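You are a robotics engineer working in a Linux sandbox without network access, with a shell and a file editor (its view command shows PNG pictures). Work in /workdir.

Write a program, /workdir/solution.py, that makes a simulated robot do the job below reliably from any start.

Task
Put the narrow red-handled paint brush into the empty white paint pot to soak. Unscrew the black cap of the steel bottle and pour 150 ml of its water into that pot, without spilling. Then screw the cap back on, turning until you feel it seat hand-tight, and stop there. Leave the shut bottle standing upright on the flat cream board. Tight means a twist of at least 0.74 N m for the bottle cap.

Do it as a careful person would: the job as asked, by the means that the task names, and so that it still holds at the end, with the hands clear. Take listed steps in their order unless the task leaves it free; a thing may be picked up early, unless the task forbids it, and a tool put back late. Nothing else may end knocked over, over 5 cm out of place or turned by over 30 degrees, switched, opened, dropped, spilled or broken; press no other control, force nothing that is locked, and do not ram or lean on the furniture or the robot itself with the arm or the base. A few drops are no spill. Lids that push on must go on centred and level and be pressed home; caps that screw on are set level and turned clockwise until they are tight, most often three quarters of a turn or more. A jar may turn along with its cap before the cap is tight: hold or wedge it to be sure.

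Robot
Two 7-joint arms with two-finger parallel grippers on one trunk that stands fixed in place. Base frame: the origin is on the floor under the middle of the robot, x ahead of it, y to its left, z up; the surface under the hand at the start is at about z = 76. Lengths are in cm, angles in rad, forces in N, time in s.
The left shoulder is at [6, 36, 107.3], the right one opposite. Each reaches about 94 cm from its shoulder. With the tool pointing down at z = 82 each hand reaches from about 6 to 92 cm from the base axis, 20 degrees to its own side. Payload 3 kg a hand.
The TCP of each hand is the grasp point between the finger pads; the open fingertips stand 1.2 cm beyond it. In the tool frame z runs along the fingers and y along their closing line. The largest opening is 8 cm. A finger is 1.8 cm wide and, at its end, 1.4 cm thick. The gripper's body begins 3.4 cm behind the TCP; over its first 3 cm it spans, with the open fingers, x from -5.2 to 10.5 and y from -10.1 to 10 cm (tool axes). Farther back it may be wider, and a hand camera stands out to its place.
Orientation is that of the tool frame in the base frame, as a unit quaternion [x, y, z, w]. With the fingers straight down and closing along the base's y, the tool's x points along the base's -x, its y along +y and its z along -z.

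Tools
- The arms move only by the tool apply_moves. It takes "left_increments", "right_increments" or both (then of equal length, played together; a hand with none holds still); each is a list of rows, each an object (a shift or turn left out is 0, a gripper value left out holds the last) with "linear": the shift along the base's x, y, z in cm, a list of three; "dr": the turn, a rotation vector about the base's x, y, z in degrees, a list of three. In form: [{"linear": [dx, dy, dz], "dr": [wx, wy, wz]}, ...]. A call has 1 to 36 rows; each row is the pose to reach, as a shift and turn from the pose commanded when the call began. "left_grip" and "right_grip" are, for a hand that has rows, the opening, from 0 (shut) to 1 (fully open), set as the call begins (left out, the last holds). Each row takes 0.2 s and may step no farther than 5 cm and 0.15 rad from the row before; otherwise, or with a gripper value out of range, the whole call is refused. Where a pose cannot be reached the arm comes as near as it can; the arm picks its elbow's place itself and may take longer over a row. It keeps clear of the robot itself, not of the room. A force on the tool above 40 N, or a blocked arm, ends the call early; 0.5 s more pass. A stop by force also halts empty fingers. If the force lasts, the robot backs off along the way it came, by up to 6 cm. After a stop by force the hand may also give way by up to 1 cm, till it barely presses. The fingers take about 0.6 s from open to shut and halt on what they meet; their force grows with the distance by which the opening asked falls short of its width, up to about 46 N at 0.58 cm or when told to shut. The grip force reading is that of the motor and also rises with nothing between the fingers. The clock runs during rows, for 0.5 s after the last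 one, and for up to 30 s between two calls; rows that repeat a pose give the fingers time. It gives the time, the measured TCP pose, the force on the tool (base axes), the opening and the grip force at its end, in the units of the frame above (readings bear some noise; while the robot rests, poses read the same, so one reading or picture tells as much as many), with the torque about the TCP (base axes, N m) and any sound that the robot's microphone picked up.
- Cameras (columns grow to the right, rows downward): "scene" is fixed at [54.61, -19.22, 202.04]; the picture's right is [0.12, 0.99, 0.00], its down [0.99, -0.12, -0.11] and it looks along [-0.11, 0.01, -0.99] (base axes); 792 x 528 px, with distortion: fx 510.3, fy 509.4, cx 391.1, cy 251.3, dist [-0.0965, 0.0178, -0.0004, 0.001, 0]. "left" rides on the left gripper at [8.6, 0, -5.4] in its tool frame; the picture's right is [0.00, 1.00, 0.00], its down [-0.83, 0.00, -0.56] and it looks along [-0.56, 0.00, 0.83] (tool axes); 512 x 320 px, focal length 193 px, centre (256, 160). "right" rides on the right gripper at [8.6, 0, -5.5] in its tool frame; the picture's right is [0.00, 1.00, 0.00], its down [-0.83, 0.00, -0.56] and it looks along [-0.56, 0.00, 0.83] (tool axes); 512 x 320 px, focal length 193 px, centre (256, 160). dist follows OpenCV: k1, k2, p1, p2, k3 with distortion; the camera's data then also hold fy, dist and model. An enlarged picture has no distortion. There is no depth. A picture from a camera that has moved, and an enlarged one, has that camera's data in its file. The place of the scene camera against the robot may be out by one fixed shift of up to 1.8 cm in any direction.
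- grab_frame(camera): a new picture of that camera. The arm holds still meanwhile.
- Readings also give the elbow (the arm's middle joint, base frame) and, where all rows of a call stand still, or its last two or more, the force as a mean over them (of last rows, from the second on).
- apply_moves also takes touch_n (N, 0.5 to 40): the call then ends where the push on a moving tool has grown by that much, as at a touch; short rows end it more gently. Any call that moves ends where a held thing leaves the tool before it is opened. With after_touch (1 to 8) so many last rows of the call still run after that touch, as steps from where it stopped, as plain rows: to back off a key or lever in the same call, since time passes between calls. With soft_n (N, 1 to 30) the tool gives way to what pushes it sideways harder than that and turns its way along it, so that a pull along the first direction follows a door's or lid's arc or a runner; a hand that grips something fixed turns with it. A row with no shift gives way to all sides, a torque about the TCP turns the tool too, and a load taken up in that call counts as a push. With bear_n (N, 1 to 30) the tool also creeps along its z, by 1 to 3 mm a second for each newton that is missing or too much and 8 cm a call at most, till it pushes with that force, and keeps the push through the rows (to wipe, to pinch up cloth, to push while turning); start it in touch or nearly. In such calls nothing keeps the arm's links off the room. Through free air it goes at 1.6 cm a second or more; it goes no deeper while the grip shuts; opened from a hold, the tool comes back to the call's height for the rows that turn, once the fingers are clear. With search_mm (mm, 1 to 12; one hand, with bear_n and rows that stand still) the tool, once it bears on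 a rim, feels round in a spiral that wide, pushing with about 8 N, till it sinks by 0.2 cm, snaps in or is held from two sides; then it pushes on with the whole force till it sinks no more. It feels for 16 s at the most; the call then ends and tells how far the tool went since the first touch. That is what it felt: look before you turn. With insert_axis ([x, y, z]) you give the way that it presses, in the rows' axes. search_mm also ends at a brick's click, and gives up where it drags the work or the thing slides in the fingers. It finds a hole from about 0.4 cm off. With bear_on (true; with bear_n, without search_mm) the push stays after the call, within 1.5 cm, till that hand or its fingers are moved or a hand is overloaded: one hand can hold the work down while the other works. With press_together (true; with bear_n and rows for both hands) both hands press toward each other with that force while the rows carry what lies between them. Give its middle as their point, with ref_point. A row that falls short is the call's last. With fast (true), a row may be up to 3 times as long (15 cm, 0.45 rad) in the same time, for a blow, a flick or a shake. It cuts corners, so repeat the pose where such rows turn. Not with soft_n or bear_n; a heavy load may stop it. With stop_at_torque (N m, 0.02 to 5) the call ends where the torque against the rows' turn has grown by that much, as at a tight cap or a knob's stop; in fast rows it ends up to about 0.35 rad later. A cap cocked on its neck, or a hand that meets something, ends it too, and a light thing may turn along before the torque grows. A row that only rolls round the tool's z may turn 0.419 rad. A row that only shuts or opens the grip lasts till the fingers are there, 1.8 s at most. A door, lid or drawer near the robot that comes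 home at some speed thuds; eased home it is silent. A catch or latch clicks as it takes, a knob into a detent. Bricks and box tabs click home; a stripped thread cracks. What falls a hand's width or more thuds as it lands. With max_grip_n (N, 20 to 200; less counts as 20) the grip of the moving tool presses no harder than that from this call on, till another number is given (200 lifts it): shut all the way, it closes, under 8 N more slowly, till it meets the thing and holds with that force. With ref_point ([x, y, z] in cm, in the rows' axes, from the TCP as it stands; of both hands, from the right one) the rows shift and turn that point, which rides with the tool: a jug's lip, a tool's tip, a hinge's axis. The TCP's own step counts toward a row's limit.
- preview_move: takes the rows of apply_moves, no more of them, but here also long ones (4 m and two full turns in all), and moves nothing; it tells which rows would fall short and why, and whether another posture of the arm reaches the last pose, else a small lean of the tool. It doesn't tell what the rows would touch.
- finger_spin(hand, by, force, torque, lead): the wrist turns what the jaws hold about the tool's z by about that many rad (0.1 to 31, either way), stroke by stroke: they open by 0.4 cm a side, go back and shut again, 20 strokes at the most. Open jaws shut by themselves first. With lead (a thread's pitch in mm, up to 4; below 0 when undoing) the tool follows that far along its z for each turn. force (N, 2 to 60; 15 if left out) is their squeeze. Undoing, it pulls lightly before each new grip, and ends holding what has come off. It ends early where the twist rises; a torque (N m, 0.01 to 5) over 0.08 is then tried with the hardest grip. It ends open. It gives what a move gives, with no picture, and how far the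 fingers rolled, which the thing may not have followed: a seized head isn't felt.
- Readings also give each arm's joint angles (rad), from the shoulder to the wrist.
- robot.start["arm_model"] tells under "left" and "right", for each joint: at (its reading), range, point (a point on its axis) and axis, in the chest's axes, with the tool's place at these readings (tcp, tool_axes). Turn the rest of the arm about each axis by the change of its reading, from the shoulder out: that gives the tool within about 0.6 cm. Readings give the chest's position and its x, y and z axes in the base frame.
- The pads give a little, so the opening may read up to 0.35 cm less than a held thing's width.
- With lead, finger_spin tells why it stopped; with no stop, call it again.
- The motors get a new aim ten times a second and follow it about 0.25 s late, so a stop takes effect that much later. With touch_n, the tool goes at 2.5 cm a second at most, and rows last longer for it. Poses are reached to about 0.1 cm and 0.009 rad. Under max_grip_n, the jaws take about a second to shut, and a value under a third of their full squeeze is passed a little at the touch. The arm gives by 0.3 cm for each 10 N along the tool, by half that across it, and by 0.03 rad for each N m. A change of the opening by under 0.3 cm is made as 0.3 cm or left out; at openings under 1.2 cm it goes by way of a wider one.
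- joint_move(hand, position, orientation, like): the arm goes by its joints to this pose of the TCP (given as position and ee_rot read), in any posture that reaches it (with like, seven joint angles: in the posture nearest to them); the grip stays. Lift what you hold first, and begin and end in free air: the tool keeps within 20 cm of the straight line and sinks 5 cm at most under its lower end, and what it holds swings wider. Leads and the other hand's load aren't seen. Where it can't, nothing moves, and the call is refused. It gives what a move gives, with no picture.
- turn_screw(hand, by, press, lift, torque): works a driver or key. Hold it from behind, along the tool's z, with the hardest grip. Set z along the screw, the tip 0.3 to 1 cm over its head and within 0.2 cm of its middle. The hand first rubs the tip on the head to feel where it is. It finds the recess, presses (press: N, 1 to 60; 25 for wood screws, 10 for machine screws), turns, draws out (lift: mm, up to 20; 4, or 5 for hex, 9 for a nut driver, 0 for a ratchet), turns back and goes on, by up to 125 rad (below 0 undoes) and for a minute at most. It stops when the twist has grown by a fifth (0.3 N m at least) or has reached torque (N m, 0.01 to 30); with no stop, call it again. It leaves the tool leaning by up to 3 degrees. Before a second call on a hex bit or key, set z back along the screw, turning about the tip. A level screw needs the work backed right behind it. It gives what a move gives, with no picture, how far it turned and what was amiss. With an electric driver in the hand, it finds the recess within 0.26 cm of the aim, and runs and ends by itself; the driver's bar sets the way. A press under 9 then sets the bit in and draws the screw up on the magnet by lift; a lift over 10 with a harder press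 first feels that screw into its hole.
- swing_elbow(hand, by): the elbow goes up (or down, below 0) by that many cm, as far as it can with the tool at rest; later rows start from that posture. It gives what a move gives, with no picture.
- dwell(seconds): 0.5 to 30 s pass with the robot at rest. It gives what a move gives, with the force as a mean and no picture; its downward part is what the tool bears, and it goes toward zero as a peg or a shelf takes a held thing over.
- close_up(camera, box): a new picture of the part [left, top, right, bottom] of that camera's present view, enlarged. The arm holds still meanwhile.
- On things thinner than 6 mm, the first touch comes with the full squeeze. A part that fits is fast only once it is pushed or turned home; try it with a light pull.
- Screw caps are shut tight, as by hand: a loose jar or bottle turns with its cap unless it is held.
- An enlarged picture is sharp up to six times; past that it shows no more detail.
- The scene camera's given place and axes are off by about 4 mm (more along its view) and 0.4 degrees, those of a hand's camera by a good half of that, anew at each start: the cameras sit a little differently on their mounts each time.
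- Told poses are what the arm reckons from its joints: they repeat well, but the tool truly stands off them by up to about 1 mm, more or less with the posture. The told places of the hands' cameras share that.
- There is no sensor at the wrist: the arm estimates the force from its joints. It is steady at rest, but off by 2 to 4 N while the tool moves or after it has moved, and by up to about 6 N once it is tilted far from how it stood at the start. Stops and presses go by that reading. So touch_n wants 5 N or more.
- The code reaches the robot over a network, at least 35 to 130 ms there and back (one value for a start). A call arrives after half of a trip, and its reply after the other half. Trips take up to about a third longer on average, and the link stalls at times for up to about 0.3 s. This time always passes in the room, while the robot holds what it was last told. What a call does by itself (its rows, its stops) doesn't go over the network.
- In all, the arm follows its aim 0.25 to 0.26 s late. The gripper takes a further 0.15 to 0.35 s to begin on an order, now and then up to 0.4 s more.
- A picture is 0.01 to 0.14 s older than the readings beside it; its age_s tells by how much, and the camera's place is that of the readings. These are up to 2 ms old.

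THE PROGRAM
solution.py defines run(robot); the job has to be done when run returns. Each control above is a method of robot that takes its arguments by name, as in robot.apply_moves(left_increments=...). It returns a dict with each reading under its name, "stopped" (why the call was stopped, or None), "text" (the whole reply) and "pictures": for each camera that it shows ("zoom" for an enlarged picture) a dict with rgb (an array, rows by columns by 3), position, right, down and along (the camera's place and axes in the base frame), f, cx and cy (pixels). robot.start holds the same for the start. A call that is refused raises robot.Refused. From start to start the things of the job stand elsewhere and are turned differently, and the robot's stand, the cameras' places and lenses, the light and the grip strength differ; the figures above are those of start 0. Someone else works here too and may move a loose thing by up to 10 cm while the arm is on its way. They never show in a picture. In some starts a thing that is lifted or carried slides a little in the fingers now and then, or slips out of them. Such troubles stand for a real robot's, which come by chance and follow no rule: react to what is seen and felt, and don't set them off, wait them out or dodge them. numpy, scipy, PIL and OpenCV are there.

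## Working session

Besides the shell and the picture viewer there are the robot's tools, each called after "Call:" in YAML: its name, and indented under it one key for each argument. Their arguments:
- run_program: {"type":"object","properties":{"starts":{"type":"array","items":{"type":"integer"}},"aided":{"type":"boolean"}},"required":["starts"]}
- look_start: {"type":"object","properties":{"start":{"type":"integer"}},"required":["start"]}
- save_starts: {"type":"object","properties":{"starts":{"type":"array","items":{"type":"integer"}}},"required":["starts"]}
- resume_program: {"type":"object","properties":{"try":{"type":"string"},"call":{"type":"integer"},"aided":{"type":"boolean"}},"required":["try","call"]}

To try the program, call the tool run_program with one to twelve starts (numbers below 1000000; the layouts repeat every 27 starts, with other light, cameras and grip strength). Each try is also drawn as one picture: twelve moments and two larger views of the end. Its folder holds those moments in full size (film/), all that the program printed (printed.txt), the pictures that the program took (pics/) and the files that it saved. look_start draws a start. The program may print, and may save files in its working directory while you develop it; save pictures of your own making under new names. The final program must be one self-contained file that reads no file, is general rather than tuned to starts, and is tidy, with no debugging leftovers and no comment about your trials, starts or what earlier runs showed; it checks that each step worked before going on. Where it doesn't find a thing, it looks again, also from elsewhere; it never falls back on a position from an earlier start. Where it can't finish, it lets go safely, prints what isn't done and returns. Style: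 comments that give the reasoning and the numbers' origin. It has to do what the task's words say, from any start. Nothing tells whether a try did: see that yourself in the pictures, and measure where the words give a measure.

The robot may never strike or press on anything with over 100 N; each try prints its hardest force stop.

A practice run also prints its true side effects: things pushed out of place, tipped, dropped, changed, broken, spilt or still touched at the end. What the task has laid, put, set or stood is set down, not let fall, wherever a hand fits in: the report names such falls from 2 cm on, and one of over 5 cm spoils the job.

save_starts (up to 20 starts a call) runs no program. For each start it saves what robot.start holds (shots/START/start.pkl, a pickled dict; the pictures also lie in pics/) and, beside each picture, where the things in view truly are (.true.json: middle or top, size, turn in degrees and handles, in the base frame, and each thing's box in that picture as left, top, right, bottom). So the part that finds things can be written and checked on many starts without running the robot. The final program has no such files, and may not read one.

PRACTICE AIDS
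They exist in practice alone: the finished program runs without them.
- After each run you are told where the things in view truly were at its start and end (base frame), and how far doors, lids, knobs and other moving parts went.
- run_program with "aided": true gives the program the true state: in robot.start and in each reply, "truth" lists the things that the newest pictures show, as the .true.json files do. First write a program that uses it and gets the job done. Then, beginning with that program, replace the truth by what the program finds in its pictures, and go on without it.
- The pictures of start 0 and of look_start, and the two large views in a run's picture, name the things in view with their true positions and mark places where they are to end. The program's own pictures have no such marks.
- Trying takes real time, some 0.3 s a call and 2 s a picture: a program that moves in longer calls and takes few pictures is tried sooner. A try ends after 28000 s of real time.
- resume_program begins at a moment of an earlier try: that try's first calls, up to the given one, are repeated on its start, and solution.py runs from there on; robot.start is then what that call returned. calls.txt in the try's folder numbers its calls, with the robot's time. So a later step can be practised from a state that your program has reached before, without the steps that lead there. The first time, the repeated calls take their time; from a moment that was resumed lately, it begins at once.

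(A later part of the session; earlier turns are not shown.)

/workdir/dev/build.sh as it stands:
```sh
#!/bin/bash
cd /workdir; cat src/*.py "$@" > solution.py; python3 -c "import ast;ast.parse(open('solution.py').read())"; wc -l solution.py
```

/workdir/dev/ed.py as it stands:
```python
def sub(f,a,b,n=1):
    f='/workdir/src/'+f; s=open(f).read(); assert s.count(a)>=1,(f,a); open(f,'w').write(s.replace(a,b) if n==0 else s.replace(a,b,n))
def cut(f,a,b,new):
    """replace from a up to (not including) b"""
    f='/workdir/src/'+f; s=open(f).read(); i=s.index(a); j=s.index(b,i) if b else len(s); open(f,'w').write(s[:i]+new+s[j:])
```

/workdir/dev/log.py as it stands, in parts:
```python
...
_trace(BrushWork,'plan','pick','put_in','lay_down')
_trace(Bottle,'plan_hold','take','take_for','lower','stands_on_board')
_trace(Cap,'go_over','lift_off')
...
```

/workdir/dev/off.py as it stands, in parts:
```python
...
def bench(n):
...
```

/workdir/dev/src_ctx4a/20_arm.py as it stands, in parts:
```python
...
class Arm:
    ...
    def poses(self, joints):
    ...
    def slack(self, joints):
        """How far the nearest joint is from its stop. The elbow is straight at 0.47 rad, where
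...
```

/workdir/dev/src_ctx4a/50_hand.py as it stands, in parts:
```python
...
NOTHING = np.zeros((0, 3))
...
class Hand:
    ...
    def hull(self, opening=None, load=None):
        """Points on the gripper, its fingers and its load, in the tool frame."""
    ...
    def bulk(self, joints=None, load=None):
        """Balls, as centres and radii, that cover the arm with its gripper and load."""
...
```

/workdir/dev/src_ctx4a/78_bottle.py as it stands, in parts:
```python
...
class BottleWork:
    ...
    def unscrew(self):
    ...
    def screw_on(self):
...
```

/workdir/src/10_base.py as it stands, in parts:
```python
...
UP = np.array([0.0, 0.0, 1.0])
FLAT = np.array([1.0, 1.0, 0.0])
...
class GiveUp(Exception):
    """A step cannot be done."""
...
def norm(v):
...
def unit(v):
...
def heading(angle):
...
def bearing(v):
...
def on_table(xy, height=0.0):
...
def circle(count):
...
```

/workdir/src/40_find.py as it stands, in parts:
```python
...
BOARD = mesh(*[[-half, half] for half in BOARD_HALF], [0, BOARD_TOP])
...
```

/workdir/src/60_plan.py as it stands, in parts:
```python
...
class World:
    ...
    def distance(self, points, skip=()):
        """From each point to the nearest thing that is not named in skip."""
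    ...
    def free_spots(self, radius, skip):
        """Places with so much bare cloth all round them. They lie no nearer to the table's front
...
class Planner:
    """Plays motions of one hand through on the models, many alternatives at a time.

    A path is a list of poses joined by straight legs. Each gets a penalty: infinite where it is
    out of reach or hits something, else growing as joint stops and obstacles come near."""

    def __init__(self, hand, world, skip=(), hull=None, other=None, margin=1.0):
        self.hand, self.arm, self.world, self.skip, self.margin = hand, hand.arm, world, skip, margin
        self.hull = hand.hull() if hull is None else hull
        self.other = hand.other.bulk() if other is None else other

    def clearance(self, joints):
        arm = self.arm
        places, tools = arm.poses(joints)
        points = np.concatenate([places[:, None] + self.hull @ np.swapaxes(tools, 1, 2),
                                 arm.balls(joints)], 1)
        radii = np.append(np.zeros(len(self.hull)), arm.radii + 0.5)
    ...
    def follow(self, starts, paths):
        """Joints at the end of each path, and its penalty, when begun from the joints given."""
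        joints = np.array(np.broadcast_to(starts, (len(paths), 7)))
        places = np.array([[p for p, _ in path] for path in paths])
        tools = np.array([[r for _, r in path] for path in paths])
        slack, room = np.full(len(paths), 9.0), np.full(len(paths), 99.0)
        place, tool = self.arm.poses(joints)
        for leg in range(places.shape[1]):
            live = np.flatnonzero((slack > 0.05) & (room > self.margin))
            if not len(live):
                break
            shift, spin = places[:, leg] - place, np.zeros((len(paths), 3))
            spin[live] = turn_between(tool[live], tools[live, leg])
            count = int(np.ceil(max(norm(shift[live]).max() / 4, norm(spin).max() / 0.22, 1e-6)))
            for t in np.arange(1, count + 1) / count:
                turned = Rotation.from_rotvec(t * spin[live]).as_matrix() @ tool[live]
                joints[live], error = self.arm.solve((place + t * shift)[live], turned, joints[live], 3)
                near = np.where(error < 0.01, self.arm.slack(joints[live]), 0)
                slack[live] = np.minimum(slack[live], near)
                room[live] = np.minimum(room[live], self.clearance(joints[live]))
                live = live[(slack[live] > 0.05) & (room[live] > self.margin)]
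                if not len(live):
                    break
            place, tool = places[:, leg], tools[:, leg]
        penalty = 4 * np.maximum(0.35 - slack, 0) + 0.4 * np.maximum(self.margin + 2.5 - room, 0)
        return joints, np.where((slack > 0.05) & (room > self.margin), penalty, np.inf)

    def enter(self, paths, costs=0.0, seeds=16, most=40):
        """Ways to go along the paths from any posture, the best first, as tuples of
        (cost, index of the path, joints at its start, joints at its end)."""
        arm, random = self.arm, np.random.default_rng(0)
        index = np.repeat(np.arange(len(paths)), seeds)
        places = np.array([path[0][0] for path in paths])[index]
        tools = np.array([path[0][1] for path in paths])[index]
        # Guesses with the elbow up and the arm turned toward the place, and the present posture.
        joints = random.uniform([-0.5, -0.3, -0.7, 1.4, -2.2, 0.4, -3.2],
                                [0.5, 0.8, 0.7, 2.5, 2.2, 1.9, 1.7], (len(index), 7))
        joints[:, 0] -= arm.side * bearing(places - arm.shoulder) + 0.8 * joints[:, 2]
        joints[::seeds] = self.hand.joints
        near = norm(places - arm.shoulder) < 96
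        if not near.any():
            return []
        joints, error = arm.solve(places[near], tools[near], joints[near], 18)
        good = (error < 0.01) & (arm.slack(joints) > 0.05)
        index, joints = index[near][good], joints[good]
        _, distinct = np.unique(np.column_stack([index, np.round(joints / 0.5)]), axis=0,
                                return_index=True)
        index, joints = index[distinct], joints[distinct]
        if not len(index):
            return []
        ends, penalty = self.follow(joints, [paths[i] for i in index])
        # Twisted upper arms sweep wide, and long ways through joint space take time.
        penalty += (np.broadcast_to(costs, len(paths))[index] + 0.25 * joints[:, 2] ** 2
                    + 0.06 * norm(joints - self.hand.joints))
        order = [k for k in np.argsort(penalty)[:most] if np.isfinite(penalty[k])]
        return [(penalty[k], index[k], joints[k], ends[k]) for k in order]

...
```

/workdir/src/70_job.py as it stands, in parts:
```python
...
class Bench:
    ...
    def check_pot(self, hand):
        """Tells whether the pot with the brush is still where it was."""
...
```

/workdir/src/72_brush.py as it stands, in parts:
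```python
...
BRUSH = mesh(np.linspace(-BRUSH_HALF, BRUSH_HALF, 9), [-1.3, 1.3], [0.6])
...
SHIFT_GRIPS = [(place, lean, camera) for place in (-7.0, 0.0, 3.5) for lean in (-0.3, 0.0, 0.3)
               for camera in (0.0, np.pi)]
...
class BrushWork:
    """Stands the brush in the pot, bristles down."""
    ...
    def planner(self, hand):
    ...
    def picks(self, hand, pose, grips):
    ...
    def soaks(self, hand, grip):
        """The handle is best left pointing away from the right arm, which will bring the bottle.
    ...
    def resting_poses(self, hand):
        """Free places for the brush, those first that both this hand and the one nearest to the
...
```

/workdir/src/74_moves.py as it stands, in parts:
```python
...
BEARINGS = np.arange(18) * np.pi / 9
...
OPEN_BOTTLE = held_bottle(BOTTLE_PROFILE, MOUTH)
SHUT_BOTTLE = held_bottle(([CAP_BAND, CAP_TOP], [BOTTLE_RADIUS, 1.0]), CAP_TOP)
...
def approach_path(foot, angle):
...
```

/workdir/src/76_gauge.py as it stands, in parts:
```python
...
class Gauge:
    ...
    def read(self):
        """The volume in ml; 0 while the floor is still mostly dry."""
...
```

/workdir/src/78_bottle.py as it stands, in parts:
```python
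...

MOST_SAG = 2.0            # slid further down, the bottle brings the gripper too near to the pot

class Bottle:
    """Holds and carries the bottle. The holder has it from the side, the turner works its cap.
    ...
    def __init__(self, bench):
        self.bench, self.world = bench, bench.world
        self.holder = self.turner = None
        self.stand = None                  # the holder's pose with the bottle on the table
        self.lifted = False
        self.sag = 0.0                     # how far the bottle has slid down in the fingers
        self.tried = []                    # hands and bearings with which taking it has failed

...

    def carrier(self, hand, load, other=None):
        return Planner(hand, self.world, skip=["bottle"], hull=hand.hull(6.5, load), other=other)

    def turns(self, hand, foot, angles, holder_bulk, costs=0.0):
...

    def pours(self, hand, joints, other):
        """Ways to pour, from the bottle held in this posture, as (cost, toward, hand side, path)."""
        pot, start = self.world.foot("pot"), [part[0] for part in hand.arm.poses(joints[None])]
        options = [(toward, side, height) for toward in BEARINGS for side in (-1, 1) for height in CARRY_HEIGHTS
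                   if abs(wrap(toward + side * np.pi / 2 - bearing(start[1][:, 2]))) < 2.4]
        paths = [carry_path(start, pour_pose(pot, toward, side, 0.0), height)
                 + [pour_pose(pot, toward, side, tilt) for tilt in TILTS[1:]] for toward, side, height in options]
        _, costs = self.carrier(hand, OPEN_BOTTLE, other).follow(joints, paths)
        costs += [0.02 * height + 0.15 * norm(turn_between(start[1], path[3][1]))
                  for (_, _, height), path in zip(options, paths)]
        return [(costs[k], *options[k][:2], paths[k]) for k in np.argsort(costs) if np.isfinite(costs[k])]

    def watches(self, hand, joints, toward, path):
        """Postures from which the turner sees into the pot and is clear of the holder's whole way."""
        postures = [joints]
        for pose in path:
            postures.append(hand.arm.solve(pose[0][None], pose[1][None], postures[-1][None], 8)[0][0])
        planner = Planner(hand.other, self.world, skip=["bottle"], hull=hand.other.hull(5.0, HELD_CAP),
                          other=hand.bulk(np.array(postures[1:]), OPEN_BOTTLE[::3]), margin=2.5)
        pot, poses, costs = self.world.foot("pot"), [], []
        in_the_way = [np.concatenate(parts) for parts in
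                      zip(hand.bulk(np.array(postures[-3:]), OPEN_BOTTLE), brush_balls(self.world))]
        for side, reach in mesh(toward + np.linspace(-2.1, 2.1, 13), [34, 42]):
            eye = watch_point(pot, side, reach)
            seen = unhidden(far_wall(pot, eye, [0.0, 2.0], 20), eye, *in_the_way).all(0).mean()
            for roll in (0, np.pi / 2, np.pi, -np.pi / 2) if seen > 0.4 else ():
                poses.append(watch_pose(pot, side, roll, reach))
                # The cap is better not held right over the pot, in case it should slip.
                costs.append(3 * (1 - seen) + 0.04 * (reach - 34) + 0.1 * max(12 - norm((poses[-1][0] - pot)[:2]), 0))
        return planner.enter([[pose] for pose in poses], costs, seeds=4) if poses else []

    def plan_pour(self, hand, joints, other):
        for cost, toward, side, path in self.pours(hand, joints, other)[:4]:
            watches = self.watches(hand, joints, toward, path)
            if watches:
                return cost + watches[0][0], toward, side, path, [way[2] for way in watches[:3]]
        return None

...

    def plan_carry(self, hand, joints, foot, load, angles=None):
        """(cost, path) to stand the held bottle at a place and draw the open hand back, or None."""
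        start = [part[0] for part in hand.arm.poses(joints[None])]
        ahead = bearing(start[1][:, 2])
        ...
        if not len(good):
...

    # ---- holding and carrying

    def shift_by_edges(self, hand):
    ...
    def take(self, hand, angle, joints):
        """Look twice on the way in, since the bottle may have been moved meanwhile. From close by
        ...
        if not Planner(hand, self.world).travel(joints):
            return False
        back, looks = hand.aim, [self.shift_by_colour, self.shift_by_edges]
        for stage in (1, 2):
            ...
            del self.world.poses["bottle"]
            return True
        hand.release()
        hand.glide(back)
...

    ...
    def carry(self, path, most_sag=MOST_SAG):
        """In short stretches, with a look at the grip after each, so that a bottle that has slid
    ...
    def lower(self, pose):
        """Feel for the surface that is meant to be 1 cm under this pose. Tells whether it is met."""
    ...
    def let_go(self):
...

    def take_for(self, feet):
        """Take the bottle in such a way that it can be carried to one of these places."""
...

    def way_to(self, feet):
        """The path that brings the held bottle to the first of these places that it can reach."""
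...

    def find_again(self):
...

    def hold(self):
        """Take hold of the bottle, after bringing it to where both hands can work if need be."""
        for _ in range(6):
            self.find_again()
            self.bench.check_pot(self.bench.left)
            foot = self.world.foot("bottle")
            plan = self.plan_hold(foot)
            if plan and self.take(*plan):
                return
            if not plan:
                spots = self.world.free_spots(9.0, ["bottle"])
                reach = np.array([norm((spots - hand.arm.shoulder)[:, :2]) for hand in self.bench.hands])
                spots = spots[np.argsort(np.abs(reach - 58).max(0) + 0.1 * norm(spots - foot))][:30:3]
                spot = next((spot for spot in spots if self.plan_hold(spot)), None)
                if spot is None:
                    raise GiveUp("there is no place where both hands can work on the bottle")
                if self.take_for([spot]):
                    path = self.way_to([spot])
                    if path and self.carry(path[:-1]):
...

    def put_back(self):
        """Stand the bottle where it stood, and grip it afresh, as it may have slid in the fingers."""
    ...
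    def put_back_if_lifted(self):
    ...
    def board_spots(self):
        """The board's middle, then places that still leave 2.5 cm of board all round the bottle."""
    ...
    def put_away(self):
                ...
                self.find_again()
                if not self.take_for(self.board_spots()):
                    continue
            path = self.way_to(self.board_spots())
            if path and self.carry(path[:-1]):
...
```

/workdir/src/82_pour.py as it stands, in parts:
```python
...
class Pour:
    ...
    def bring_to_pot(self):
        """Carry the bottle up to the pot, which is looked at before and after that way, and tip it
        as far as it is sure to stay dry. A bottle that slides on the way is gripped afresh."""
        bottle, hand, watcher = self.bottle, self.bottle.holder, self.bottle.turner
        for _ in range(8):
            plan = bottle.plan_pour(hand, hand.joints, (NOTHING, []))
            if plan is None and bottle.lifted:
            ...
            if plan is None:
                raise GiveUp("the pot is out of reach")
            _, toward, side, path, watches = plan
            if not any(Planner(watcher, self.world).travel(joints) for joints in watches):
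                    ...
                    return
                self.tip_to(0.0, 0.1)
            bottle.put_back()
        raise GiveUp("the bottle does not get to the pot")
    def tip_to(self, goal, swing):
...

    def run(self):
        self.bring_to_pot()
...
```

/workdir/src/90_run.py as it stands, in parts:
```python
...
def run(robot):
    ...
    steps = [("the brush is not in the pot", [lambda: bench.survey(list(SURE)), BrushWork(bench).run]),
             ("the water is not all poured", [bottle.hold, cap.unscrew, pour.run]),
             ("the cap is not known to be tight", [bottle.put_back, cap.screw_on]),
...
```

```bash
cd /workdir && cat > /tmp/e.py <<'EOF'
exec(open('/workdir/dev/ed.py').read())
sub('60_plan.py','''    out of reach or hits something, else growing as joint stops and obstacles come near."""

    def __init__(self, hand, world, skip=(), hull=None, other=None, margin=1.0):
        self.hand, self.arm, self.world, self.skip, self.margin = hand, hand.arm, world, skip, margin
''','''    out of reach, or nearer than margin to an obstacle or than spare to a joint's stop; else it
    grows as these come near."""

    def __init__(self, hand, world, skip=(), hull=None, other=None, margin=1.0, spare=0.05):
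        self.hand, self.arm, self.world, self.skip = hand, hand.arm, world, skip
        self.margin, self.spare = margin, spare
''')
sub('60_plan.py','(slack > 0.05)','(slack > self.spare)',0)
sub('60_plan.py','(slack[live] > 0.05)','(slack[live] > self.spare)',0)
sub('60_plan.py','(arm.slack(joints) > 0.05)','(arm.slack(joints) > self.spare)',0)
sub('78_bottle.py','''    def carrier(self, hand, load, other=None):
        return Planner(hand, self.world, skip=["bottle"], hull=hand.hull(6.5, load), other=other)
''','''    def carrier(self, hand, load, **options):
        return Planner(hand, self.world, skip=["bottle"], hull=hand.hull(6.5, load), **options)
''')
sub('78_bottle.py','def pours(self, hand, joints, other):','def pours(self, hand, joints, wary):')
sub('78_bottle.py','''        _, costs = self.carrier(hand, OPEN_BOTTLE, other).follow(joints, paths)
''','''        planner = self.carrier(hand, OPEN_BOTTLE, other=NOBODY, **({"margin": 1.6, "spare": 0.13} if wary else {}))
        _, costs = planner.follow(joints, paths)
''')
sub('78_bottle.py','def watches(self, hand, joints, toward, path):','def watches(self, hand, joints, toward, path, wary):')
sub('78_bottle.py','OPEN_BOTTLE[::3]), margin=2.5)','OPEN_BOTTLE[::3]), margin=2.5 + wary)')
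cut('78_bottle.py','    def plan_pour(self','    def plan_carry(','''    def plan_pour(self, hand, joints, wary=False):
        """A wary plan has so much to spare that it still holds if things stand 1 cm otherwise."""
        for cost, toward, side, path in self.pours(hand, joints, wary)[:4]:
            watches = self.watches(hand, joints, toward, path, wary)
            if watches:
                return cost + watches[0][0], toward, side, path, [way[2] for way in watches[:3]]
        return None

    def plan_hold(self, foot, wary):
        """(holder, bearing, posture to begin from) of a grip that serves the cap and the pour."""
        for hand in (self.bench.right, self.bench.left):
            if not self.turns(hand.other, foot, BEARINGS[::3], NOBODY):
                continue
            options = []
            for cost, angle, first, last in self.grips(hand, foot, 14):
                turns = self.turns(hand.other, foot, BEARINGS[::3], hand.bulk(last, NOTHING))
                pour = turns and self.plan_pour(hand, last, wary)
                if pour:
                    options.append((cost + turns[0][0] + pour[0], hand, angle, first))
                if len(options) >= 5:
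                    break
            if options:
                return min(options, key=lambda option: option[0])[1:]
        return None

''')
cut('78_bottle.py','    def take_for(self','    def way_to(','')
sub('78_bottle.py','''    # ---- holding and carrying
''','''    def plan_move(self, feet):
        """The first of these places that the bottle can be carried to and the grip for it, or Nones."""
        grips = [(hand, grip) for hand in self.bench.hands
                 for grip in self.grips(hand, self.world.foot("bottle"), 10)]
        for foot in feet:
            plans = [self.plan_carry(hand, last, foot, SHUT_BOTTLE) for hand, (*_, last) in grips]
            options = [(cost + plan[0], hand, angle, first)
                       for (hand, (cost, angle, first, _)), plan in zip(grips, plans) if plan]
            if options:
                return foot, min(options, key=lambda option: option[0])[1:]
        return None, None

    def plan_work(self):
        """Where to bring the bottle first (None if both hands can work on it as it stands) and the
        grip to take. The arms work best at some 58 cm from their shoulders."""
        foot, spots = self.world.foot("bottle"), self.world.free_spots(9.0, ["bottle"])
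        reach = np.array([norm((spots - hand.arm.shoulder)[:, :2]) for hand in self.bench.hands])
        spots = spots[np.argsort(np.abs(reach - 58).max(0) + 0.1 * norm(spots - foot))][:30:3]
        for wary in (True, False)[self.moved:]:
            spot, grip = None, self.plan_hold(foot, wary)
            if grip is None:
                spot, grip = self.plan_move(spot for spot in spots if self.plan_hold(spot, wary))
            if grip:
                return spot, grip
        raise GiveUp("there is no place where both hands can work on the bottle")

    # ---- holding and carrying
''')
cut('78_bottle.py','    def hold(self):','    def put_back(self):','''    def hold(self):
        """Take hold of the bottle so that it can be opened and poured from."""
        for _ in range(8):
            self.find_again()
            self.bench.check_pot(self.bench.left)
            spot, grip = self.plan_work()
            if not self.take(*grip):
                continue
            if spot is not None:
                path = self.way_to([spot])
                self.moved = bool(path) and self.carry(path[:-1]) and self.lower(path[-1])
                self.put_back_if_lifted()
            elif self.plan_pour(self.holder, self.holder.joints):
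                return
            self.let_go()
        raise GiveUp("cannot take hold of the bottle")

''')
sub('78_bottle.py','''                if not self.take_for(self.board_spots()):
                    continue
''','''                _, grip = self.plan_move(self.board_spots())
                if grip is None:
                    raise GiveUp("the board is out of reach")
                if not self.take(*grip):
                    continue
''')
sub('78_bottle.py','''        self.lifted = False
''','''        self.lifted = self.moved = False
''')
sub('78_bottle.py','''MOST_SAG = 2.0 ''','''NOBODY = NOTHING, []      # the bulk of an arm that will make way
MOST_SAG = 2.0 ''')
sub('82_pour.py','''        as far as it is sure to stay dry. A bottle that slides on the way is gripped afresh."""''','''        as far as it is sure to stay dry. A bottle that slides on the way is gripped afresh.
        Tells whether the pot can be reached with this grip."""''')
sub('82_pour.py','bottle.plan_pour(hand, hand.joints, (NOTHING, []))','bottle.plan_pour(hand, hand.joints)')
sub('82_pour.py','''                raise GiveUp("the pot is out of reach")
''','''                return False
''')
sub('82_pour.py','''                    return
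                self.tip_to(0.0, 0.1)''','''                    return True
                self.tip_to(0.0, 0.1)''')
cut('82_pour.py','    def run(self):','        try:','''    def run(self, cap):
        """Should the pot be moved out of reach meanwhile, the bottle is shut and taken anew."""
        for again in (True, True, False):
            self.bottle.hold()
            cap.unscrew()
            if self.bring_to_pot():
                break
            if not again:
                raise GiveUp("the pot is out of reach")
            cap.screw_on()
            self.bottle.let_go()
''')
sub('90_run.py','[bottle.hold, cap.unscrew, pour.run]','[lambda: pour.run(cap)]')
EOF
python3 /tmp/e.py; grep -n "take_for" src/* dev/log.py; sed -i "s/'take_for',/'plan_move','plan_work',/" dev/log.py; cat dev/off.py
```

```text
dev/log.py:48:_trace(Bottle,'plan_hold','take','take_for','lower','stands_on_board')
import pickle,sys,time,glob,numpy as np
src=''.join(open(f).read() for f in sorted(glob.glob('/workdir/src/*.py')))
exec(compile(src,'solution_src','exec'))
class FakeRobot:
    Refused=RuntimeError
    def __init__(s,n): s.start=pickle.load(open(f'/workdir/shots/{n}/start.pkl','rb'))
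def hands(n):
    r=FakeRobot(n); rd=dict(r.start); L,R=Hand(r,'left',rd),Hand(r,'right',rd); L.other,R.other=R,L
    return r,L,R
np.set_printoptions(precision=2,suppress=True,linewidth=200)
def survey(n,cal=True):
    D=pickle.load(open(sorted(glob.glob(f'/workdir/runs/01[234]_start{n}/survey.pkl'))[-1],'rb'))
    r,L,R=hands(n); L.readings.update(D['rd']); L.aim,R.aim=L.pose,R.pose
    views=[]
    for c,p in D['pics']:
        if c=='scene':
            v=View(p); v.hide_balls(*L.bulk()); v.hide_balls(*R.bulk()); v.doubt=1.5
        else:
            h={'left':L,'right':R}[c]
            if cal: h.mount=camera_error(View(p),*h.pose)[0]
            v=h.view(p)
        views.append(v.classify(v.cloth_tone()))
    names=dict(pot='paint pot',bottle='steel bottle',board='sample board',brush='narrow paint brush')
    T={k:np.array([*D['T'][v]['centre'][:2],np.radians(D['T'][v]['yaw'])]) for k,v in names.items()}
    return r,L,R,views,T
def bench(n):
    r,L,R,views,T=survey(n)
    B=Bench(r); B.left.readings.update(L.readings)
    for h in B.hands: h.aim=h.pose
    B.world.poses.update({k:v*([1,1,0] if k in('pot','bottle') else 1) for k,v in T.items()}); B.map_clutter(views)
    return B,T,views
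def why(P,path,seeds=24):
    arm=P.arm; rnd=np.random.default_rng(0); out=[]
    for place,tool in path:
        j=rnd.uniform([-0.5,-0.3,-0.7,1.4,-2.2,0.4,-3.2],[0.5,0.8,0.7,2.5,2.2,1.9,1.7],(seeds,7)); j[:,0]-=arm.side*bearing(place-arm.shoulder)+0.8*j[:,2]
        j,e=arm.solve(np.tile(place,(seeds,1)),np.tile(tool,(seeds,1,1)),j,25); ok=(e<0.01)
        if not ok.any(): out.append('unreach'); continue
        j=j[ok]; k=np.argmax(np.minimum(arm.slack(j)*10,P.clearance(j))); j=j[k:k+1]
        pts=place+P.hull@tool.T; w=P.world.distance(pts,P.skip); b=arm.balls(j)[0]; wb=(P.world.distance(b,P.skip)-arm.radii)[arm.links>1]
        out.append(f'[sl{arm.slack(j)[0]:.2f} c{P.clearance(j)[0]:.1f} hull{w.min():.1f}@{pts[w.argmin()].round().astype(int).tolist()} arm{wb.min():.1f}]')
    return ' '.join(out)
```

```bash
cd /workdir && nproc && cat > dev/o3.py <<'EOF'
import os; os.environ['OMP_NUM_THREADS']=os.environ['OPENBLAS_NUM_THREADS']='1'
exec(open('/workdir/dev/off.py').read())
LOG=lambda *a:None
def setq(h,q):
    q=np.array(q); p,t=h.arm.poses(q[None]); h.readings[h.name+'_joint angles']=q; h.readings[h.name+'_position']=p[0]; h.readings[h.name+'_ee_rot']=Rotation.from_matrix(t[0]).as_quat(); h.aim=h.pose
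def one(a):
    n,seed=a; B,T,views=bench(n); w=B.world; K=BrushWork(B); W=Bottle(B); t=time.time(); out=f'{n} s{seed}'
    if seed:
        rnd=np.random.default_rng(seed*100+n)
        for _ in range(200):
            th=rnd.choice(['pot','pot','bottle','brush','board']); d=rnd.uniform(6,10)*heading(rnd.uniform(0,7)); p=w.poses[th]+d; r=dict(pot=7,bottle=4,brush=6,board=10)[th]
            old=w.poses.pop(th); pts=on_table(p)+circle(12)*r+3*UP
            ok=w.distance(pts).min()>2 and p[0]>B.edge+r and all(norm((p-q)[:2])>r+dict(pot=7,bottle=4,brush=6,board=11)[k] for k,q in w.poses.items())
            w.poses[th]=p if ok else old
            if ok: out+=f' {th}{d[:2].round()}'; break
    plan=K.plan(w.poses['brush']); pot=w.foot('pot')
    if plan: side=K.soaks(*plan[:2])[0][1][0]; out+=' brush '+plan[0].name[0]
    else:
        side=bearing(pot-B.right.arm.shoulder); ok=False
        for hand in B.hands:
            for index,way in list(K.picks(hand,w.poses['brush'],SHIFT_GRIPS).items())[:2]:
                ok=ok or any(K.picks(hand,pose,[SHIFT_GRIPS[index]]) and K.plan(pose) for pose in K.resting_poses(hand))
        out+=' brush regrasp' if ok else ' BRUSH FAIL'
    tip=-4.3*heading(side)+1.1*UP; w.handle=np.array([tip,tip+21.7*unit(5.9*heading(side)+12.4*UP-tip)]); del w.poses['brush']
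    calls=[]; f=W.plan_hold; W.plan_hold=lambda foot,wary:(calls.append(wary),f(foot,wary))[1]
    try:
        spot,grip=W.plan_work(); out+=f' | {"wary" if calls[-1] else "LENIENT"} spot {spot} {grip[0].name} {round(np.degrees(grip[1]))}'
        if spot is not None: w.poses['bottle']=spot*FLAT; grip=f(spot,calls[-1]); out+=' then '+grip[0].name
        h=grip[0]; last=W.carrier(h,NOTHING).follow(grip[2],[approach_path(w.foot('bottle'),grip[1])])[0][0]
        direct=[bool(W.plan_carry(h,last,s,SHUT_BOTTLE)) for s in W.board_spots()[:3]]
        out+=f' board {direct}' if not all(direct) else ''
        if not any(direct): out+=' ok by regrip' if W.plan_move(W.board_spots())[1] else ' BOARD FAIL'
    except GiveUp as e: out+=f' FAIL {e}'
    return out+f' pot {pot[:2].round()} {time.time()-t:.0f}s'
if __name__=='__main__':
    import multiprocessing as mp
    with mp.Pool(4) as P:
        for r in P.imap(one,[(n,int(s)) for s in sys.argv[1:] for n in range(27)]): print(r,flush=True)
EOF
timeout 570 python3 dev/o3.py 0
```

```text
2
0 s0 brush r | wary spot None right 120 pot [55.  7.] 15s
1 s0 brush r | wary spot [52.2  0.  76. ] right 100 then right pot [66. 28.] 75s
2 s0 brush regrasp | wary spot None right 140 pot [47.  8.] 18s
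3 s0 brush r | wary spot None right 100 pot [54. 13.] 17s
4 s0 brush regrasp | wary spot [69.2 -8.  76. ] right 320 then right pot [ 87. -25.] 82s
5 s0 brush l | wary spot None right 80 pot [56. 14.] 19s
6 s0 brush l | wary spot None right 80 pot [74.  4.] 16s
7 s0 brush r | wary spot None right 140 pot [42. 18.] 14s
8 s0 brush l | wary spot None right 20 pot [63. 23.] 25s
9 s0 brush l | wary spot [53.2  0.  76. ] right 340 then right board [False, True, False] pot [46. 28.] 71s
10 s0 brush r | wary spot None right 100 pot [67. 20.] 10s
11 s0 brush l | wary spot None right 80 pot [51.  6.] 16s
12 s0 brush l | wary spot None right 120 pot [53. 32.] 18s
13 s0 brush regrasp | wary spot None right 80 pot [45. 22.] 17s
14 s0 brush l | wary spot None right 80 pot [40. 28.] 16s
15 s0 brush l | wary spot None right 120 pot [57.  7.] 13s
16 s0 brush l | wary spot None right 80 pot [34. 14.] 14s
17 s0 brush r | wary spot [51.  0. 76.] right 100 then right pot [58. 21.] 63s
18 s0 brush l | wary spot None left 20 board [False, False, False] ok by regrip pot [50.  5.] 20s
19 s0 brush l | wary spot None right 340 pot [48. 36.] 14s
20 s0 brush l | wary spot None right 120 pot [63.  9.] 17s
21 s0 brush l | wary spot None right 80 pot [64. 29.] 22s
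22 s0 brush l | wary spot None right 0 pot [ 67. -10.] 21s
23 s0 brush regrasp | wary spot None right 60 pot [37. 10.] 17s
24 s0 brush l | wary spot [52.2  0.  76. ] right 120 then right pot [59. 38.] 30s
25 s0 brush r | wary spot None right 340 pot [55. 22.] 12s
26 s0 brush regrasp | wary spot None right 100 pot [42. 29.] 14s
```

```bash
cd /workdir && cat > /tmp/a.py <<'EOF'
exec(open('/workdir/dev/o3.py').read().split('def one')[0])
for n in (1,9,17):
    B,T,views=bench(n); w=B.world; K=BrushWork(B); W=Bottle(B); pot=w.foot('pot')
    plan=K.plan(w.poses['brush']); side=K.soaks(*plan[:2])[0][1][0]
    tip=-4.3*heading(side)+1.1*UP; w.handle=np.array([tip,tip+21.7*unit(5.9*heading(side)+12.4*UP-tip)]); del w.poses['brush']
    foot=w.foot('bottle'); hand=B.right; print(n,foot,pot)
    for cost, angle, first, last in W.grips(hand, foot, 8):
        turns = W.turns(hand.other, foot, BEARINGS[::3], hand.bulk(last, NOTHING))
        s=f'{cost:.2f} {np.degrees(angle):.0f} {last} {turns and round(turns[0][0],2)}'
        for wary in(False,True):
            P=W.pours(hand,last,wary); s+=f' | {[(round(float(c),2),round(np.degrees(t)),s) for c,t,s,p in P[:2]]} {P and [round(float(x[0]),2) for x in W.watches(hand,last,P[0][1],P[0][3],wary)[:1]]}'
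        print(s)
EOF
python3 /tmp/a.py
```

```text
1 [ 40.2 -16.6  76. ] [65.8 27.5 76. ]
0.08 120 [-0.12  0.61  0.12  2.27  1.03  1.65  0.26] 0.37 | [(1.77, 340, 1), (1.98, 140, -1)] [1.44] | [] []
0.08 120 [-0.04  0.61  0.04  2.27  1.05  1.68  0.24] 0.63 | [(1.85, 340, 1), (2.09, 140, -1)] [1.44] | [] []
0.08 140 [0.01 0.71 0.07 2.05 0.79 1.81 0.3 ] [] | [(1.88, 340, 1), (2.09, 140, -1)] [1.44] | [] []
0.09 100 [-0.31  0.54  0.26  2.48  1.29  1.48  0.17] 0.23 | [(1.6, 340, 1), (1.81, 140, -1)] [1.44] | [] []
0.09 100 [-0.06  0.52  0.02  2.47  1.35  1.59  0.14] 0.23 | [(1.81, 340, 1), (2.07, 340, 1)] [1.44] | [] []
0.10 100 [ 0.08  0.53 -0.12  2.47  1.39  1.66  0.13] 0.36 | [(1.95, 340, 1), (2.17, 340, 1)] [1.44] | [] []
0.12 120 [ 0.26  0.63 -0.25  2.25  1.15  1.82  0.18] [] | [(2.15, 340, 1), (2.37, 340, 1)] [1.44] | [] []
0.12 300 [ 0.98  0.61  0.05  2.27 -1.09  1.72 -0.22] [] | [(0.83, 60, -1), (0.89, 80, -1)] [0.98] | [(1.07, 60, -1), (1.13, 80, -1)] [1.12]
9 [ 58.9 -11.3  76. ] [45.5 27.9 76. ]
0.14 320 [ 0.88  0.73 -0.08  2.01 -1.6   1.5  -0.39] [] | [(0.83, 80, -1), (0.89, 100, -1)] [0.98] | [(1.07, 80, -1), (1.13, 100, -1)] [1.14]
0.15 340 [ 0.75  0.63 -0.01  2.23 -2.03  1.44 -0.25] [] | [(0.78, 80, -1), (0.83, 100, -1)] [0.98] | [(1.02, 80, -1), (1.07, 100, -1)] [1.14]
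0.16 340 [ 1.04  0.66 -0.29  2.21 -1.93  1.3  -0.2 ] [] | [(0.78, 80, -1), (0.83, 100, -1)] [0.98] | [(1.02, 80, -1), (1.07, 100, -1)] [1.14]
0.16 320 [ 0.65  0.74  0.16  2.02 -1.71  1.63 -0.4 ] [] | [(0.83, 80, -1), (0.89, 100, -1)] [0.98] | [(1.07, 80, -1), (1.13, 100, -1)] [1.14]
0.17 340 [ 1.12  0.68 -0.38  2.21 -1.9   1.25 -0.19] [] | [(0.78, 80, -1), (0.83, 100, -1)] [0.98] | [(1.02, 80, -1), (1.07, 100, -1)] [1.14]
0.19 340 [ 0.5   0.64  0.24  2.24 -2.12  1.55 -0.31] [] | [(0.78, 80, -1), (0.83, 100, -1)] [0.98] | [(1.02, 80, -1), (1.07, 100, -1)] [1.14]
0.23 320 [ 0.38  0.79  0.44  2.02 -1.85  1.79 -0.43] [] | [(0.83, 80, -1), (0.89, 100, -1)] [0.98] | [(1.07, 80, -1), (1.13, 100, -1)] [1.14]
0.25 0 [ 0.77  0.57 -0.13  2.37 -2.46  1.37 -0.08] [] | [(0.78, 80, -1), (0.78, 100, -1)] [0.98] | [(1.02, 80, -1), (1.02, 100, -1)] [1.14]
17 [ 49.8 -12.7  76. ] [57.7 21.2 76. ]
0.10 100 [ 0.05  0.65 -0.    2.19  1.45  1.61  0.3 ] 0.22 | [] [] | [] []
0.10 100 [-0.23  0.67  0.28  2.2   1.35  1.46  0.32] 0.22 | [(1.87, 340, 1), (1.96, 0, 1)] [0.97] | [] []
0.11 80 [-0.22  0.58  0.28  2.4   1.74  1.39  0.15] 0.22 | [(1.85, 340, 1), (2.01, 140, -1)] [0.97] | [] []
0.11 100 [ 0.14  0.65 -0.09  2.19  1.48  1.66  0.3 ] 0.27 | [] [] | [] []
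0.11 80 [ 0.08  0.55 -0.    2.41  1.82  1.53  0.18] 0.22 | [] [] | [] []
0.13 300 [ 1.08  0.75 -0.17  2.   -1.13  1.64 -0.41] [] | [(0.78, 40, -1), (0.83, 60, -1)] [1.12] | [(1.02, 40, -1), (1.07, 60, -1)] [1.15]
0.13 320 [ 0.97  0.63 -0.04  2.24 -1.5   1.57 -0.28] [] | [(0.78, 40, -1), (0.78, 60, -1)] [1.12] | [(1.02, 40, -1), (1.02, 60, -1)] [1.15]
0.14 80 [-0.4   0.62  0.46  2.4   1.68  1.29  0.14] 0.22 | [(1.71, 340, 1), (1.73, 0, 1)] [0.97] | [] []
```

```bash
cd /workdir; sed -i 's/mp.Pool(4)/mp.Pool(2)/' dev/o3.py; dev/build.sh dev/log.py dev/t4.py; nohup python3 dev/o3.py 1 2 3 > /tmp/o3.txt 2>&1 &
```

```text
2292 solution.py
```

Call:
run_program:
  starts: [51,55,63,71,46,47,48,49]
  aided: true

```text
start 51: the program ran to its end; ended at 26 s after 19 calls; force stops 0; side effects: none; picture: runs/031_start51/film.png
truly, at the start (base frame, cm): narrow paint brush middle [30.9, 30.2, 76.7], turned 137.0 degrees; paint pot middle [58.8, 38.5, 82.0], turned -47.0 degrees; steel bottle middle [28.2, 9.8, 87.9], turned 77.0 degrees; sample board middle [52.0, -27.1, 76.6], turned -51.0 degrees; bottle cap middle [28.3, 10.4, 100.5], turned 77.0 degrees; tin lid middle [59.0, 58.0, 88.8], turned -75.0 degrees
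truly, at the end (base frame, cm): narrow paint brush middle [30.9, 30.2, 76.7], turned 137.0 degrees; paint pot middle [58.8, 38.5, 82.0], turned -47.0 degrees; steel bottle middle [28.2, 9.8, 87.9], turned 77.0 degrees; sample board middle [52.0, -27.1, 76.6], turned -51.0 degrees; bottle cap middle [28.3, 10.4, 100.5], turned 77.0 degrees
Stopped, since cannot see the bottle. Not done: the brush is not in the pot; the water is not all poured; the cap is not known to be tight; the bottle is not on the board.

start 55: the program ran to its end; ended at 310 s after 253 calls; force stops 0; side effects: none; picture: runs/031_start55/film.png
truly, at the start (base frame, cm): narrow paint brush middle [28.1, 25.1, 76.7], turned -109.0 degrees; paint pot middle [65.8, 27.5, 82.0], turned 106.0 degrees; steel bottle middle [40.2, -16.6, 87.9], turned -128.0 degrees; sample board middle [61.0, -38.5, 76.6], turned 16.0 degrees; bottle cap middle [39.8, -17.1, 100.5], turned -128.0 degrees
truly, at the end (base frame, cm): narrow paint brush middle [67.7, 26.4, 84.6], turned 143.0 degrees; paint pot middle [65.8, 27.5, 82.0], turned 106.0 degrees; steel bottle middle [61.4, -38.4, 89.1], turned -133.0 degrees; sample board middle [61.0, -38.5, 76.6], turned 16.0 degrees; bottle cap middle [61.8, -37.8, 101.8], turned 59.0 degrees
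truly, parts that move: pole grip slides from 0 (shut) to 360 (open) mm: -0 at the start, -0 to -0 on the way, -0 at the end; pole locking collar turns from 0 (shut) to 90 (open) degrees: 0 at the start, 0 to 0 on the way, 0 at the end; caulking gun trigger turns from 0 (shut) to 24 (open) degrees: -0 at the start, -0 to -0 on the way, -0 at the end
Done, with 157 ml in the pot.

start 63: the program ran to its end; ended at 292 s after 245 calls; force stops 0; side effects: none; picture: runs/031_start63/film.png
truly, at the start (base frame, cm): narrow paint brush middle [27.9, -0.6, 76.7], turned -2.0 degrees; paint pot middle [45.5, 27.9, 82.0], turned -75.0 degrees; steel bottle middle [58.9, -11.3, 87.9], turned -11.0 degrees; sample board middle [45.2, -43.7, 76.6], turned -87.0 degrees; bottle cap middle [59.5, -11.4, 100.5], turned -11.0 degrees
truly, at the end (base frame, cm): narrow paint brush middle [46.7, 29.7, 84.6], turned -118.0 degrees; paint pot middle [45.5, 27.9, 82.0], turned -75.0 degrees; steel bottle middle [53.4, -44.1, 89.1], turned -18.0 degrees; sample board middle [45.2, -43.7, 76.6], turned -87.0 degrees; bottle cap middle [52.8, -44.0, 101.8], turned 170.0 degrees
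truly, parts that move: pole grip slides from 0 (shut) to 360 (open) mm: -0 at the start, -0 to -0 on the way, -0 at the end; plunger rod slides from 0 (shut) to 180 (open) mm: 0 at the start, 0 to 0 on the way, 0 at the end
Done, with 160 ml in the pot.

start 71: the program ran to its end; ended at 349 s after 258 calls; force stops 0; side effects: none; picture: runs/031_start71/film.png
truly, at the start (base frame, cm): narrow paint brush middle [31.1, 4.4, 76.7], turned -75.0 degrees; paint pot middle [57.7, 21.2, 82.0], turned -104.0 degrees; steel bottle middle [49.8, -12.7, 87.9], turned -136.0 degrees; sample board middle [43.0, -41.0, 76.6], turned 49.0 degrees; bottle cap middle [49.3, -13.2, 100.5], turned -136.0 degrees
truly, at the end (base frame, cm): narrow paint brush middle [58.7, 23.2, 84.7], turned -122.0 degrees; paint pot middle [57.7, 21.2, 82.0], turned -104.0 degrees; steel bottle middle [43.3, -41.0, 89.1], turned 149.0 degrees; sample board middle [43.0, -41.0, 76.6], turned 49.0 degrees; bottle cap middle [43.9, -41.3, 101.8], turned -30.0 degrees
truly, parts that move: pole grip slides from 0 (shut) to 360 (open) mm: -0 at the start, -0 to -0 on the way, -0 at the end; pole locking collar turns from 0 (shut) to 90 (open) degrees: 0 at the start, 0 to 0 on the way, 0 at the end
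Done, with 145 ml in the pot.

start 46: the program ran to its end; ended at 283 s after 243 calls; force stops 0; side effects: none; picture: runs/031_start46/film.png
truly, at the start (base frame, cm): narrow paint brush middle [38.8, 11.4, 76.7], turned 164.0 degrees; paint pot middle [48.0, 35.7, 82.0], turned 73.0 degrees; steel bottle middle [65.5, 5.6, 87.9], turned -139.0 degrees; sample board middle [39.6, -8.0, 76.6], turned -105.0 degrees; bottle cap middle [65.0, 5.2, 100.5], turned -139.0 degrees; tin lid middle [59.0, 58.0, 88.8], turned -75.0 degrees
truly, at the end (base frame, cm): narrow paint brush middle [48.9, 37.7, 84.6], turned -118.0 degrees; paint pot middle [48.0, 35.7, 82.0], turned 74.0 degrees; steel bottle middle [40.0, -8.0, 89.1], turned -139.0 degrees; sample board middle [39.6, -8.0, 76.6], turned -105.0 degrees; bottle cap middle [40.4, -7.5, 101.8], turned 47.0 degrees
truly, parts that move: pole grip slides from 0 (shut) to 360 (open) mm: -0 at the start, -0 to -0 on the way, -0 at the end
Done, with 158 ml in the pot.

start 47: the program ran to its end; ended at 291 s after 235 calls; force stops 0; side effects: none; picture: runs/031_start47/film.png
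truly, at the start (base frame, cm): narrow paint brush middle [38.7, 17.5, 76.7], turned -135.0 degrees; paint pot middle [63.3, 9.4, 82.0], turned -80.0 degrees; steel bottle middle [35.8, 0.8, 87.9], turned -121.0 degrees; sample board middle [43.1, -39.9, 76.6], turned -178.0 degrees; tin lid middle [59.0, 48.0, 88.8], turned -75.0 degrees; bottle cap middle [35.5, 0.2, 100.5], turned -121.0 degrees
truly, at the end (base frame, cm): narrow paint brush middle [65.3, 10.4, 84.6], turned -151.0 degrees; paint pot middle [63.3, 9.4, 82.0], turned -80.0 degrees; steel bottle middle [42.8, -39.8, 89.1], turned -116.0 degrees; sample board middle [43.1, -39.9, 76.6], turned -178.0 degrees; bottle cap middle [43.1, -39.3, 101.8], turned 66.0 degrees
truly, parts that move: pole grip slides from 0 (shut) to 360 (open) mm: -0 at the start, -0 to -0 on the way, -0 at the end
Done, with 157 ml in the pot.

start 48: the program ran to its end; ended at 215 s after 187 calls; force stops 0; side effects: none; picture: runs/031_start48/film.png
truly, at the start (base frame, cm): narrow paint brush middle [37.4, 35.6, 76.7], turned -178.0 degrees; paint pot middle [63.8, 28.6, 82.0], turned -32.0 degrees; steel bottle middle [37.2, 16.1, 87.9], turned 169.0 degrees; sample board middle [47.3, -19.8, 76.6], turned 105.0 degrees; bottle cap middle [36.6, 16.2, 100.5], turned 169.0 degrees; tin lid middle [54.0, 53.0, 88.8], turned -75.0 degrees; navy paint tin middle [54.0, 53.0, 82.2], turned -75.0 degrees
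truly, at the end (base frame, cm): narrow paint brush middle [37.4, 35.6, 76.7], turned -178.0 degrees; paint pot middle [63.8, 28.6, 82.0], turned -32.0 degrees; steel bottle middle [37.2, 16.1, 87.9], turned 169.0 degrees; sample board middle [47.3, -19.8, 76.6], turned 105.0 degrees; bottle cap middle [36.6, 16.2, 100.5], turned 169.0 degrees
Stopped, since the brush does not stay in the pot. Not done: the brush is not in the pot; the water is not all poured; the cap is not known to be tight; the bottle is not on the board.

start 49: the program ran to its end; ended at 315 s after 256 calls; force stops 0; side effects: none; picture: runs/031_start49/film.png
truly, at the start (base frame, cm): narrow paint brush middle [32.7, -9.1, 76.7], turned 85.0 degrees; paint pot middle [67.1, -10.4, 82.0], turned 21.0 degrees; steel bottle middle [43.0, 10.2, 87.9], turned -53.0 degrees; sample board middle [42.6, -43.3, 76.6], turned 108.0 degrees; bottle cap middle [43.4, 9.7, 100.5], turned -53.0 degrees
truly, at the end (base frame, cm): narrow paint brush middle [69.3, -10.4, 84.6], turned -178.0 degrees; paint pot middle [67.1, -10.4, 82.0], turned 21.0 degrees; steel bottle middle [43.0, -43.2, 89.1], turned -133.0 degrees; sample board middle [42.6, -43.3, 76.6], turned 108.0 degrees; bottle cap middle [43.4, -42.7, 101.8], turned 48.0 degrees
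Done, with 158 ml in the pot.
```

```bash
cd /workdir; grep "find\|GIVE\|<" runs/031_start51/log.txt | cut -c1-200; echo; grep "find\|GIVE\|<" runs/031_start48/log.txt | cut -c1-200 | head -50; cat /tmp/o3.txt | grep -c . ; grep "FAIL\|LENIENT" /tmp/o3.txt; ls runs/031_start51/pics
```

```text
  <table_edges 0.0s ((26.0), (111.0))
  <camera_error 0.2s (([ 0.18, -0.18, -0.3 ]), np.float32(0.5668883))
  <camera_error 0.2s (([-0.12, -0.12, 0.26]), np.float32(0.6139639))
  find pot 3 [58.71 38.47  0.  ] 0.85 err [-0.09 -0.03] 
  find bottle 3 [ 33.88 -61.34   0.  ] 0.51 err [  5.68 -71.14] 
  find board 3 [ 52.15 -26.97   2.25] 0.9 err [0.15 0.13] 
  find brush 3 [30.93 30.41  2.41] 0.89 err [0.03 0.21] 0.9
  <table_edges 0.0s ((25.0), (111.0))
  find bottle 3 [61.42 36.34  0.  ] 0.47 err [33.22 26.54] 
  find bottle 3 [28.16  9.73  0.  ] 0.49 err [-0.04 -0.07] 
GIVEUP cannot see the bottle

  <table_edges 0.0s ((21.0), (106.0))
  <camera_error 0.2s (([ 0.16, -0.42, 0. ]), np.float32(0.60520875))
  <camera_error 0.2s (([ 0. , -0.08, 0.28]), np.float32(0.6072212))
  find pot 3 [63.45 28.48  0.  ] 0.82 err [-0.35 -0.12] 
  find bottle 3 [37.13 16.42  0.  ] 0.81 err [-0.07  0.32] 
  find board 3 [ 47.32 -19.8    1.83] 0.94 err [ 0.02 -0.  ] 
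  find brush 3 [37.35 35.77  3.18] 0.91 err [-0.05  0.17] 0.3
  <table_edges 0.0s ((19.0), (106.0))
  <plan 1.3s (left, (-8.5, 0.15, 0.0), ([ 0.19, -0.02, -0.19, 2.63, 0. , 0.69, -3.11]))
  find brush 1 [37.74 35.69  3.19] 0.88 err [0.34 0.09] 0.7
  find brush 1 [38.16 35.8   3.19] 0.56 err [0.76 0.2 ] 0.9
  find brush 2 [38.16 35.79  3.19] 0.5 err [0.76 0.19] 0.9
  find brush 3 [38.1  35.81  3.19] 0.51 err [0.7  0.21] 1.0
  <pick 1.2s False
  find pot 3 [63.54 28.63  0.  ] 0.83 err [-0.26  0.03] 
  <find_leaning_brush 0.0s (([[60.54, 28.51, 77.1 ],    [73.97, 29.04, 94.13]]), (0.0012044854462146704))
  find brush 3 [37.33 35.73  3.18] 0.92 err [-0.07  0.13] 0.3
  find pot 3 [63.5  28.56  0.  ] 0.82 err [-0.3  -0.04] 
  find bottle 3 [37.15 16.33  0.  ] 0.82 err [-0.05  0.23] 
  <table_edges 0.0s ((19.0), (106.0))
  <plan 1.2s (left, (-8.5, 0.15, 0.0), ([ 0.19, -0.03, -0.19, 2.63, 0. , 0.69, -3.11]))
  find brush 1 [37.71 35.71  3.19] 0.87 err [0.31 0.11] 0.6
  find brush 1 [38.2  35.72  3.19] 0.58 err [0.8  0.12] 0.7
  find brush 2 [38.2  35.73  3.19] 0.51 err [0.8  0.13] 0.8
  find brush 3 [38.19 35.73  3.19] 0.51 err [0.79 0.13] 0.8
  <pick 1.3s False
  find pot 3 [63.48 28.6   0.  ] 0.83 err [-0.32 -0.  ] 
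  <find_leaning_brush 0.0s (([[61.48, 26.37, 77.1 ],    [70.46, 36.38, 94.13]]), (0.000210552080534393))
  find brush 3 [37.37 35.77  3.18] 0.92 err [-0.03  0.17] 0.2
  find pot 3 [63.51 28.58  0.  ] 0.82 err [-0.29 -0.02] 
  find bottle 3 [37.14 16.35  0.  ] 0.83 err [-0.06  0.25] 
  <table_edges 0.0s ((19.0), (106.0))
  <plan 1.3s (left, (-8.5, 0.15, 0.0), ([ 0.19, -0.02, -0.19, 2.63, 0. , 0.69, -3.11]))
  find brush 1 [37.71 35.73  3.19] 0.87 err [0.31 0.13] 0.5
  find brush 1 [38.29 35.75  3.19] 0.56 err [0.89 0.15] 0.6
  find brush 2 [38.28 35.76  3.19] 0.51 err [0.88 0.16] 0.6
  find brush 3 [38.22 35.76  3.2 ] 0.51 err [0.82 0.16] 1.2
  <pick 1.0s False
  find pot 3 [63.44 28.5   0.  ] 0.81 err [-0.36 -0.1 ] 
  <find_leaning_brush 0.0s (([[59.84, 25.81, 77.1 ],    [71.63, 34.6 , 93.05]]), (0.00035243863239883827))
  find brush 3 [37.34 35.72  3.19] 0.91 err [-0.06  0.12] 0.5
  find pot 3 [63.45 28.54  0.  ] 0.82 err [-0.35 -0.06] 
  find bottle 3 [37.1  16.41  0.  ] 0.81 err [-0.1   0.31] 
  <table_edges 0.0s ((19.0), (106.0))
  <plan 1.1s (left, (-8.5, 0.15, 0.0), ([ 0.19, -0.03, -0.19, 2.63, 0. , 0.69, -3.1 ]))
  find brush 1 [37.78 35.7   3.19] 0.87 err [0.38 0.1 ] 0.8
  find brush 1 [38.15 35.8   3.19] 0.57 err [0.75 0.2 ] 1.0
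  find brush 2 [38.16 35.8   3.2 ] 0.51 err [0.76 0.2 ] 1.1
  find brush 3 [38.16 35.8   3.2 ] 0.51 err [0.76 0.2 ] 1.1
  <pick 1.3s False
81
000_left.json
000_left.png
000_right.json
000_right.png
000_scene.json
000_scene.png
003_left.json
003_left.png
004_right.json
004_right.png
005_scene.json
005_scene.png
009_left.json
009_left.png
010_right.json
010_right.png
011_scene.json
011_scene.png
014_left.json
014_left.png
015_right.json
015_right.png
016_scene.json
016_scene.png
```

```bash
cd /workdir && ls runs/031_start48/pics | head -20; R=runs/031_start51/pics; python3 dev/sheet.py 3 520 $R/003_left.png $R/004_right.png $R/005_scene.png $R/009_left.png $R/010_right.png $R/011_scene.png $R/014_left.png $R/015_right.png $R/016_scene.png; cut -c1-150 /tmp/o3.txt | awk '{print $NF}' | sort -n | tail -3
```

```text
000_left.json
000_left.png
000_right.json
000_right.png
000_scene.json
000_scene.png
005_left.json
005_left.png
006_right.json
006_right.png
007_scene.json
007_scene.png
015_left.json
015_left.png
017_left.json
017_left.png
018_right.json
018_right.png
019_scene.json
019_scene.png
42s
44s
54s
```

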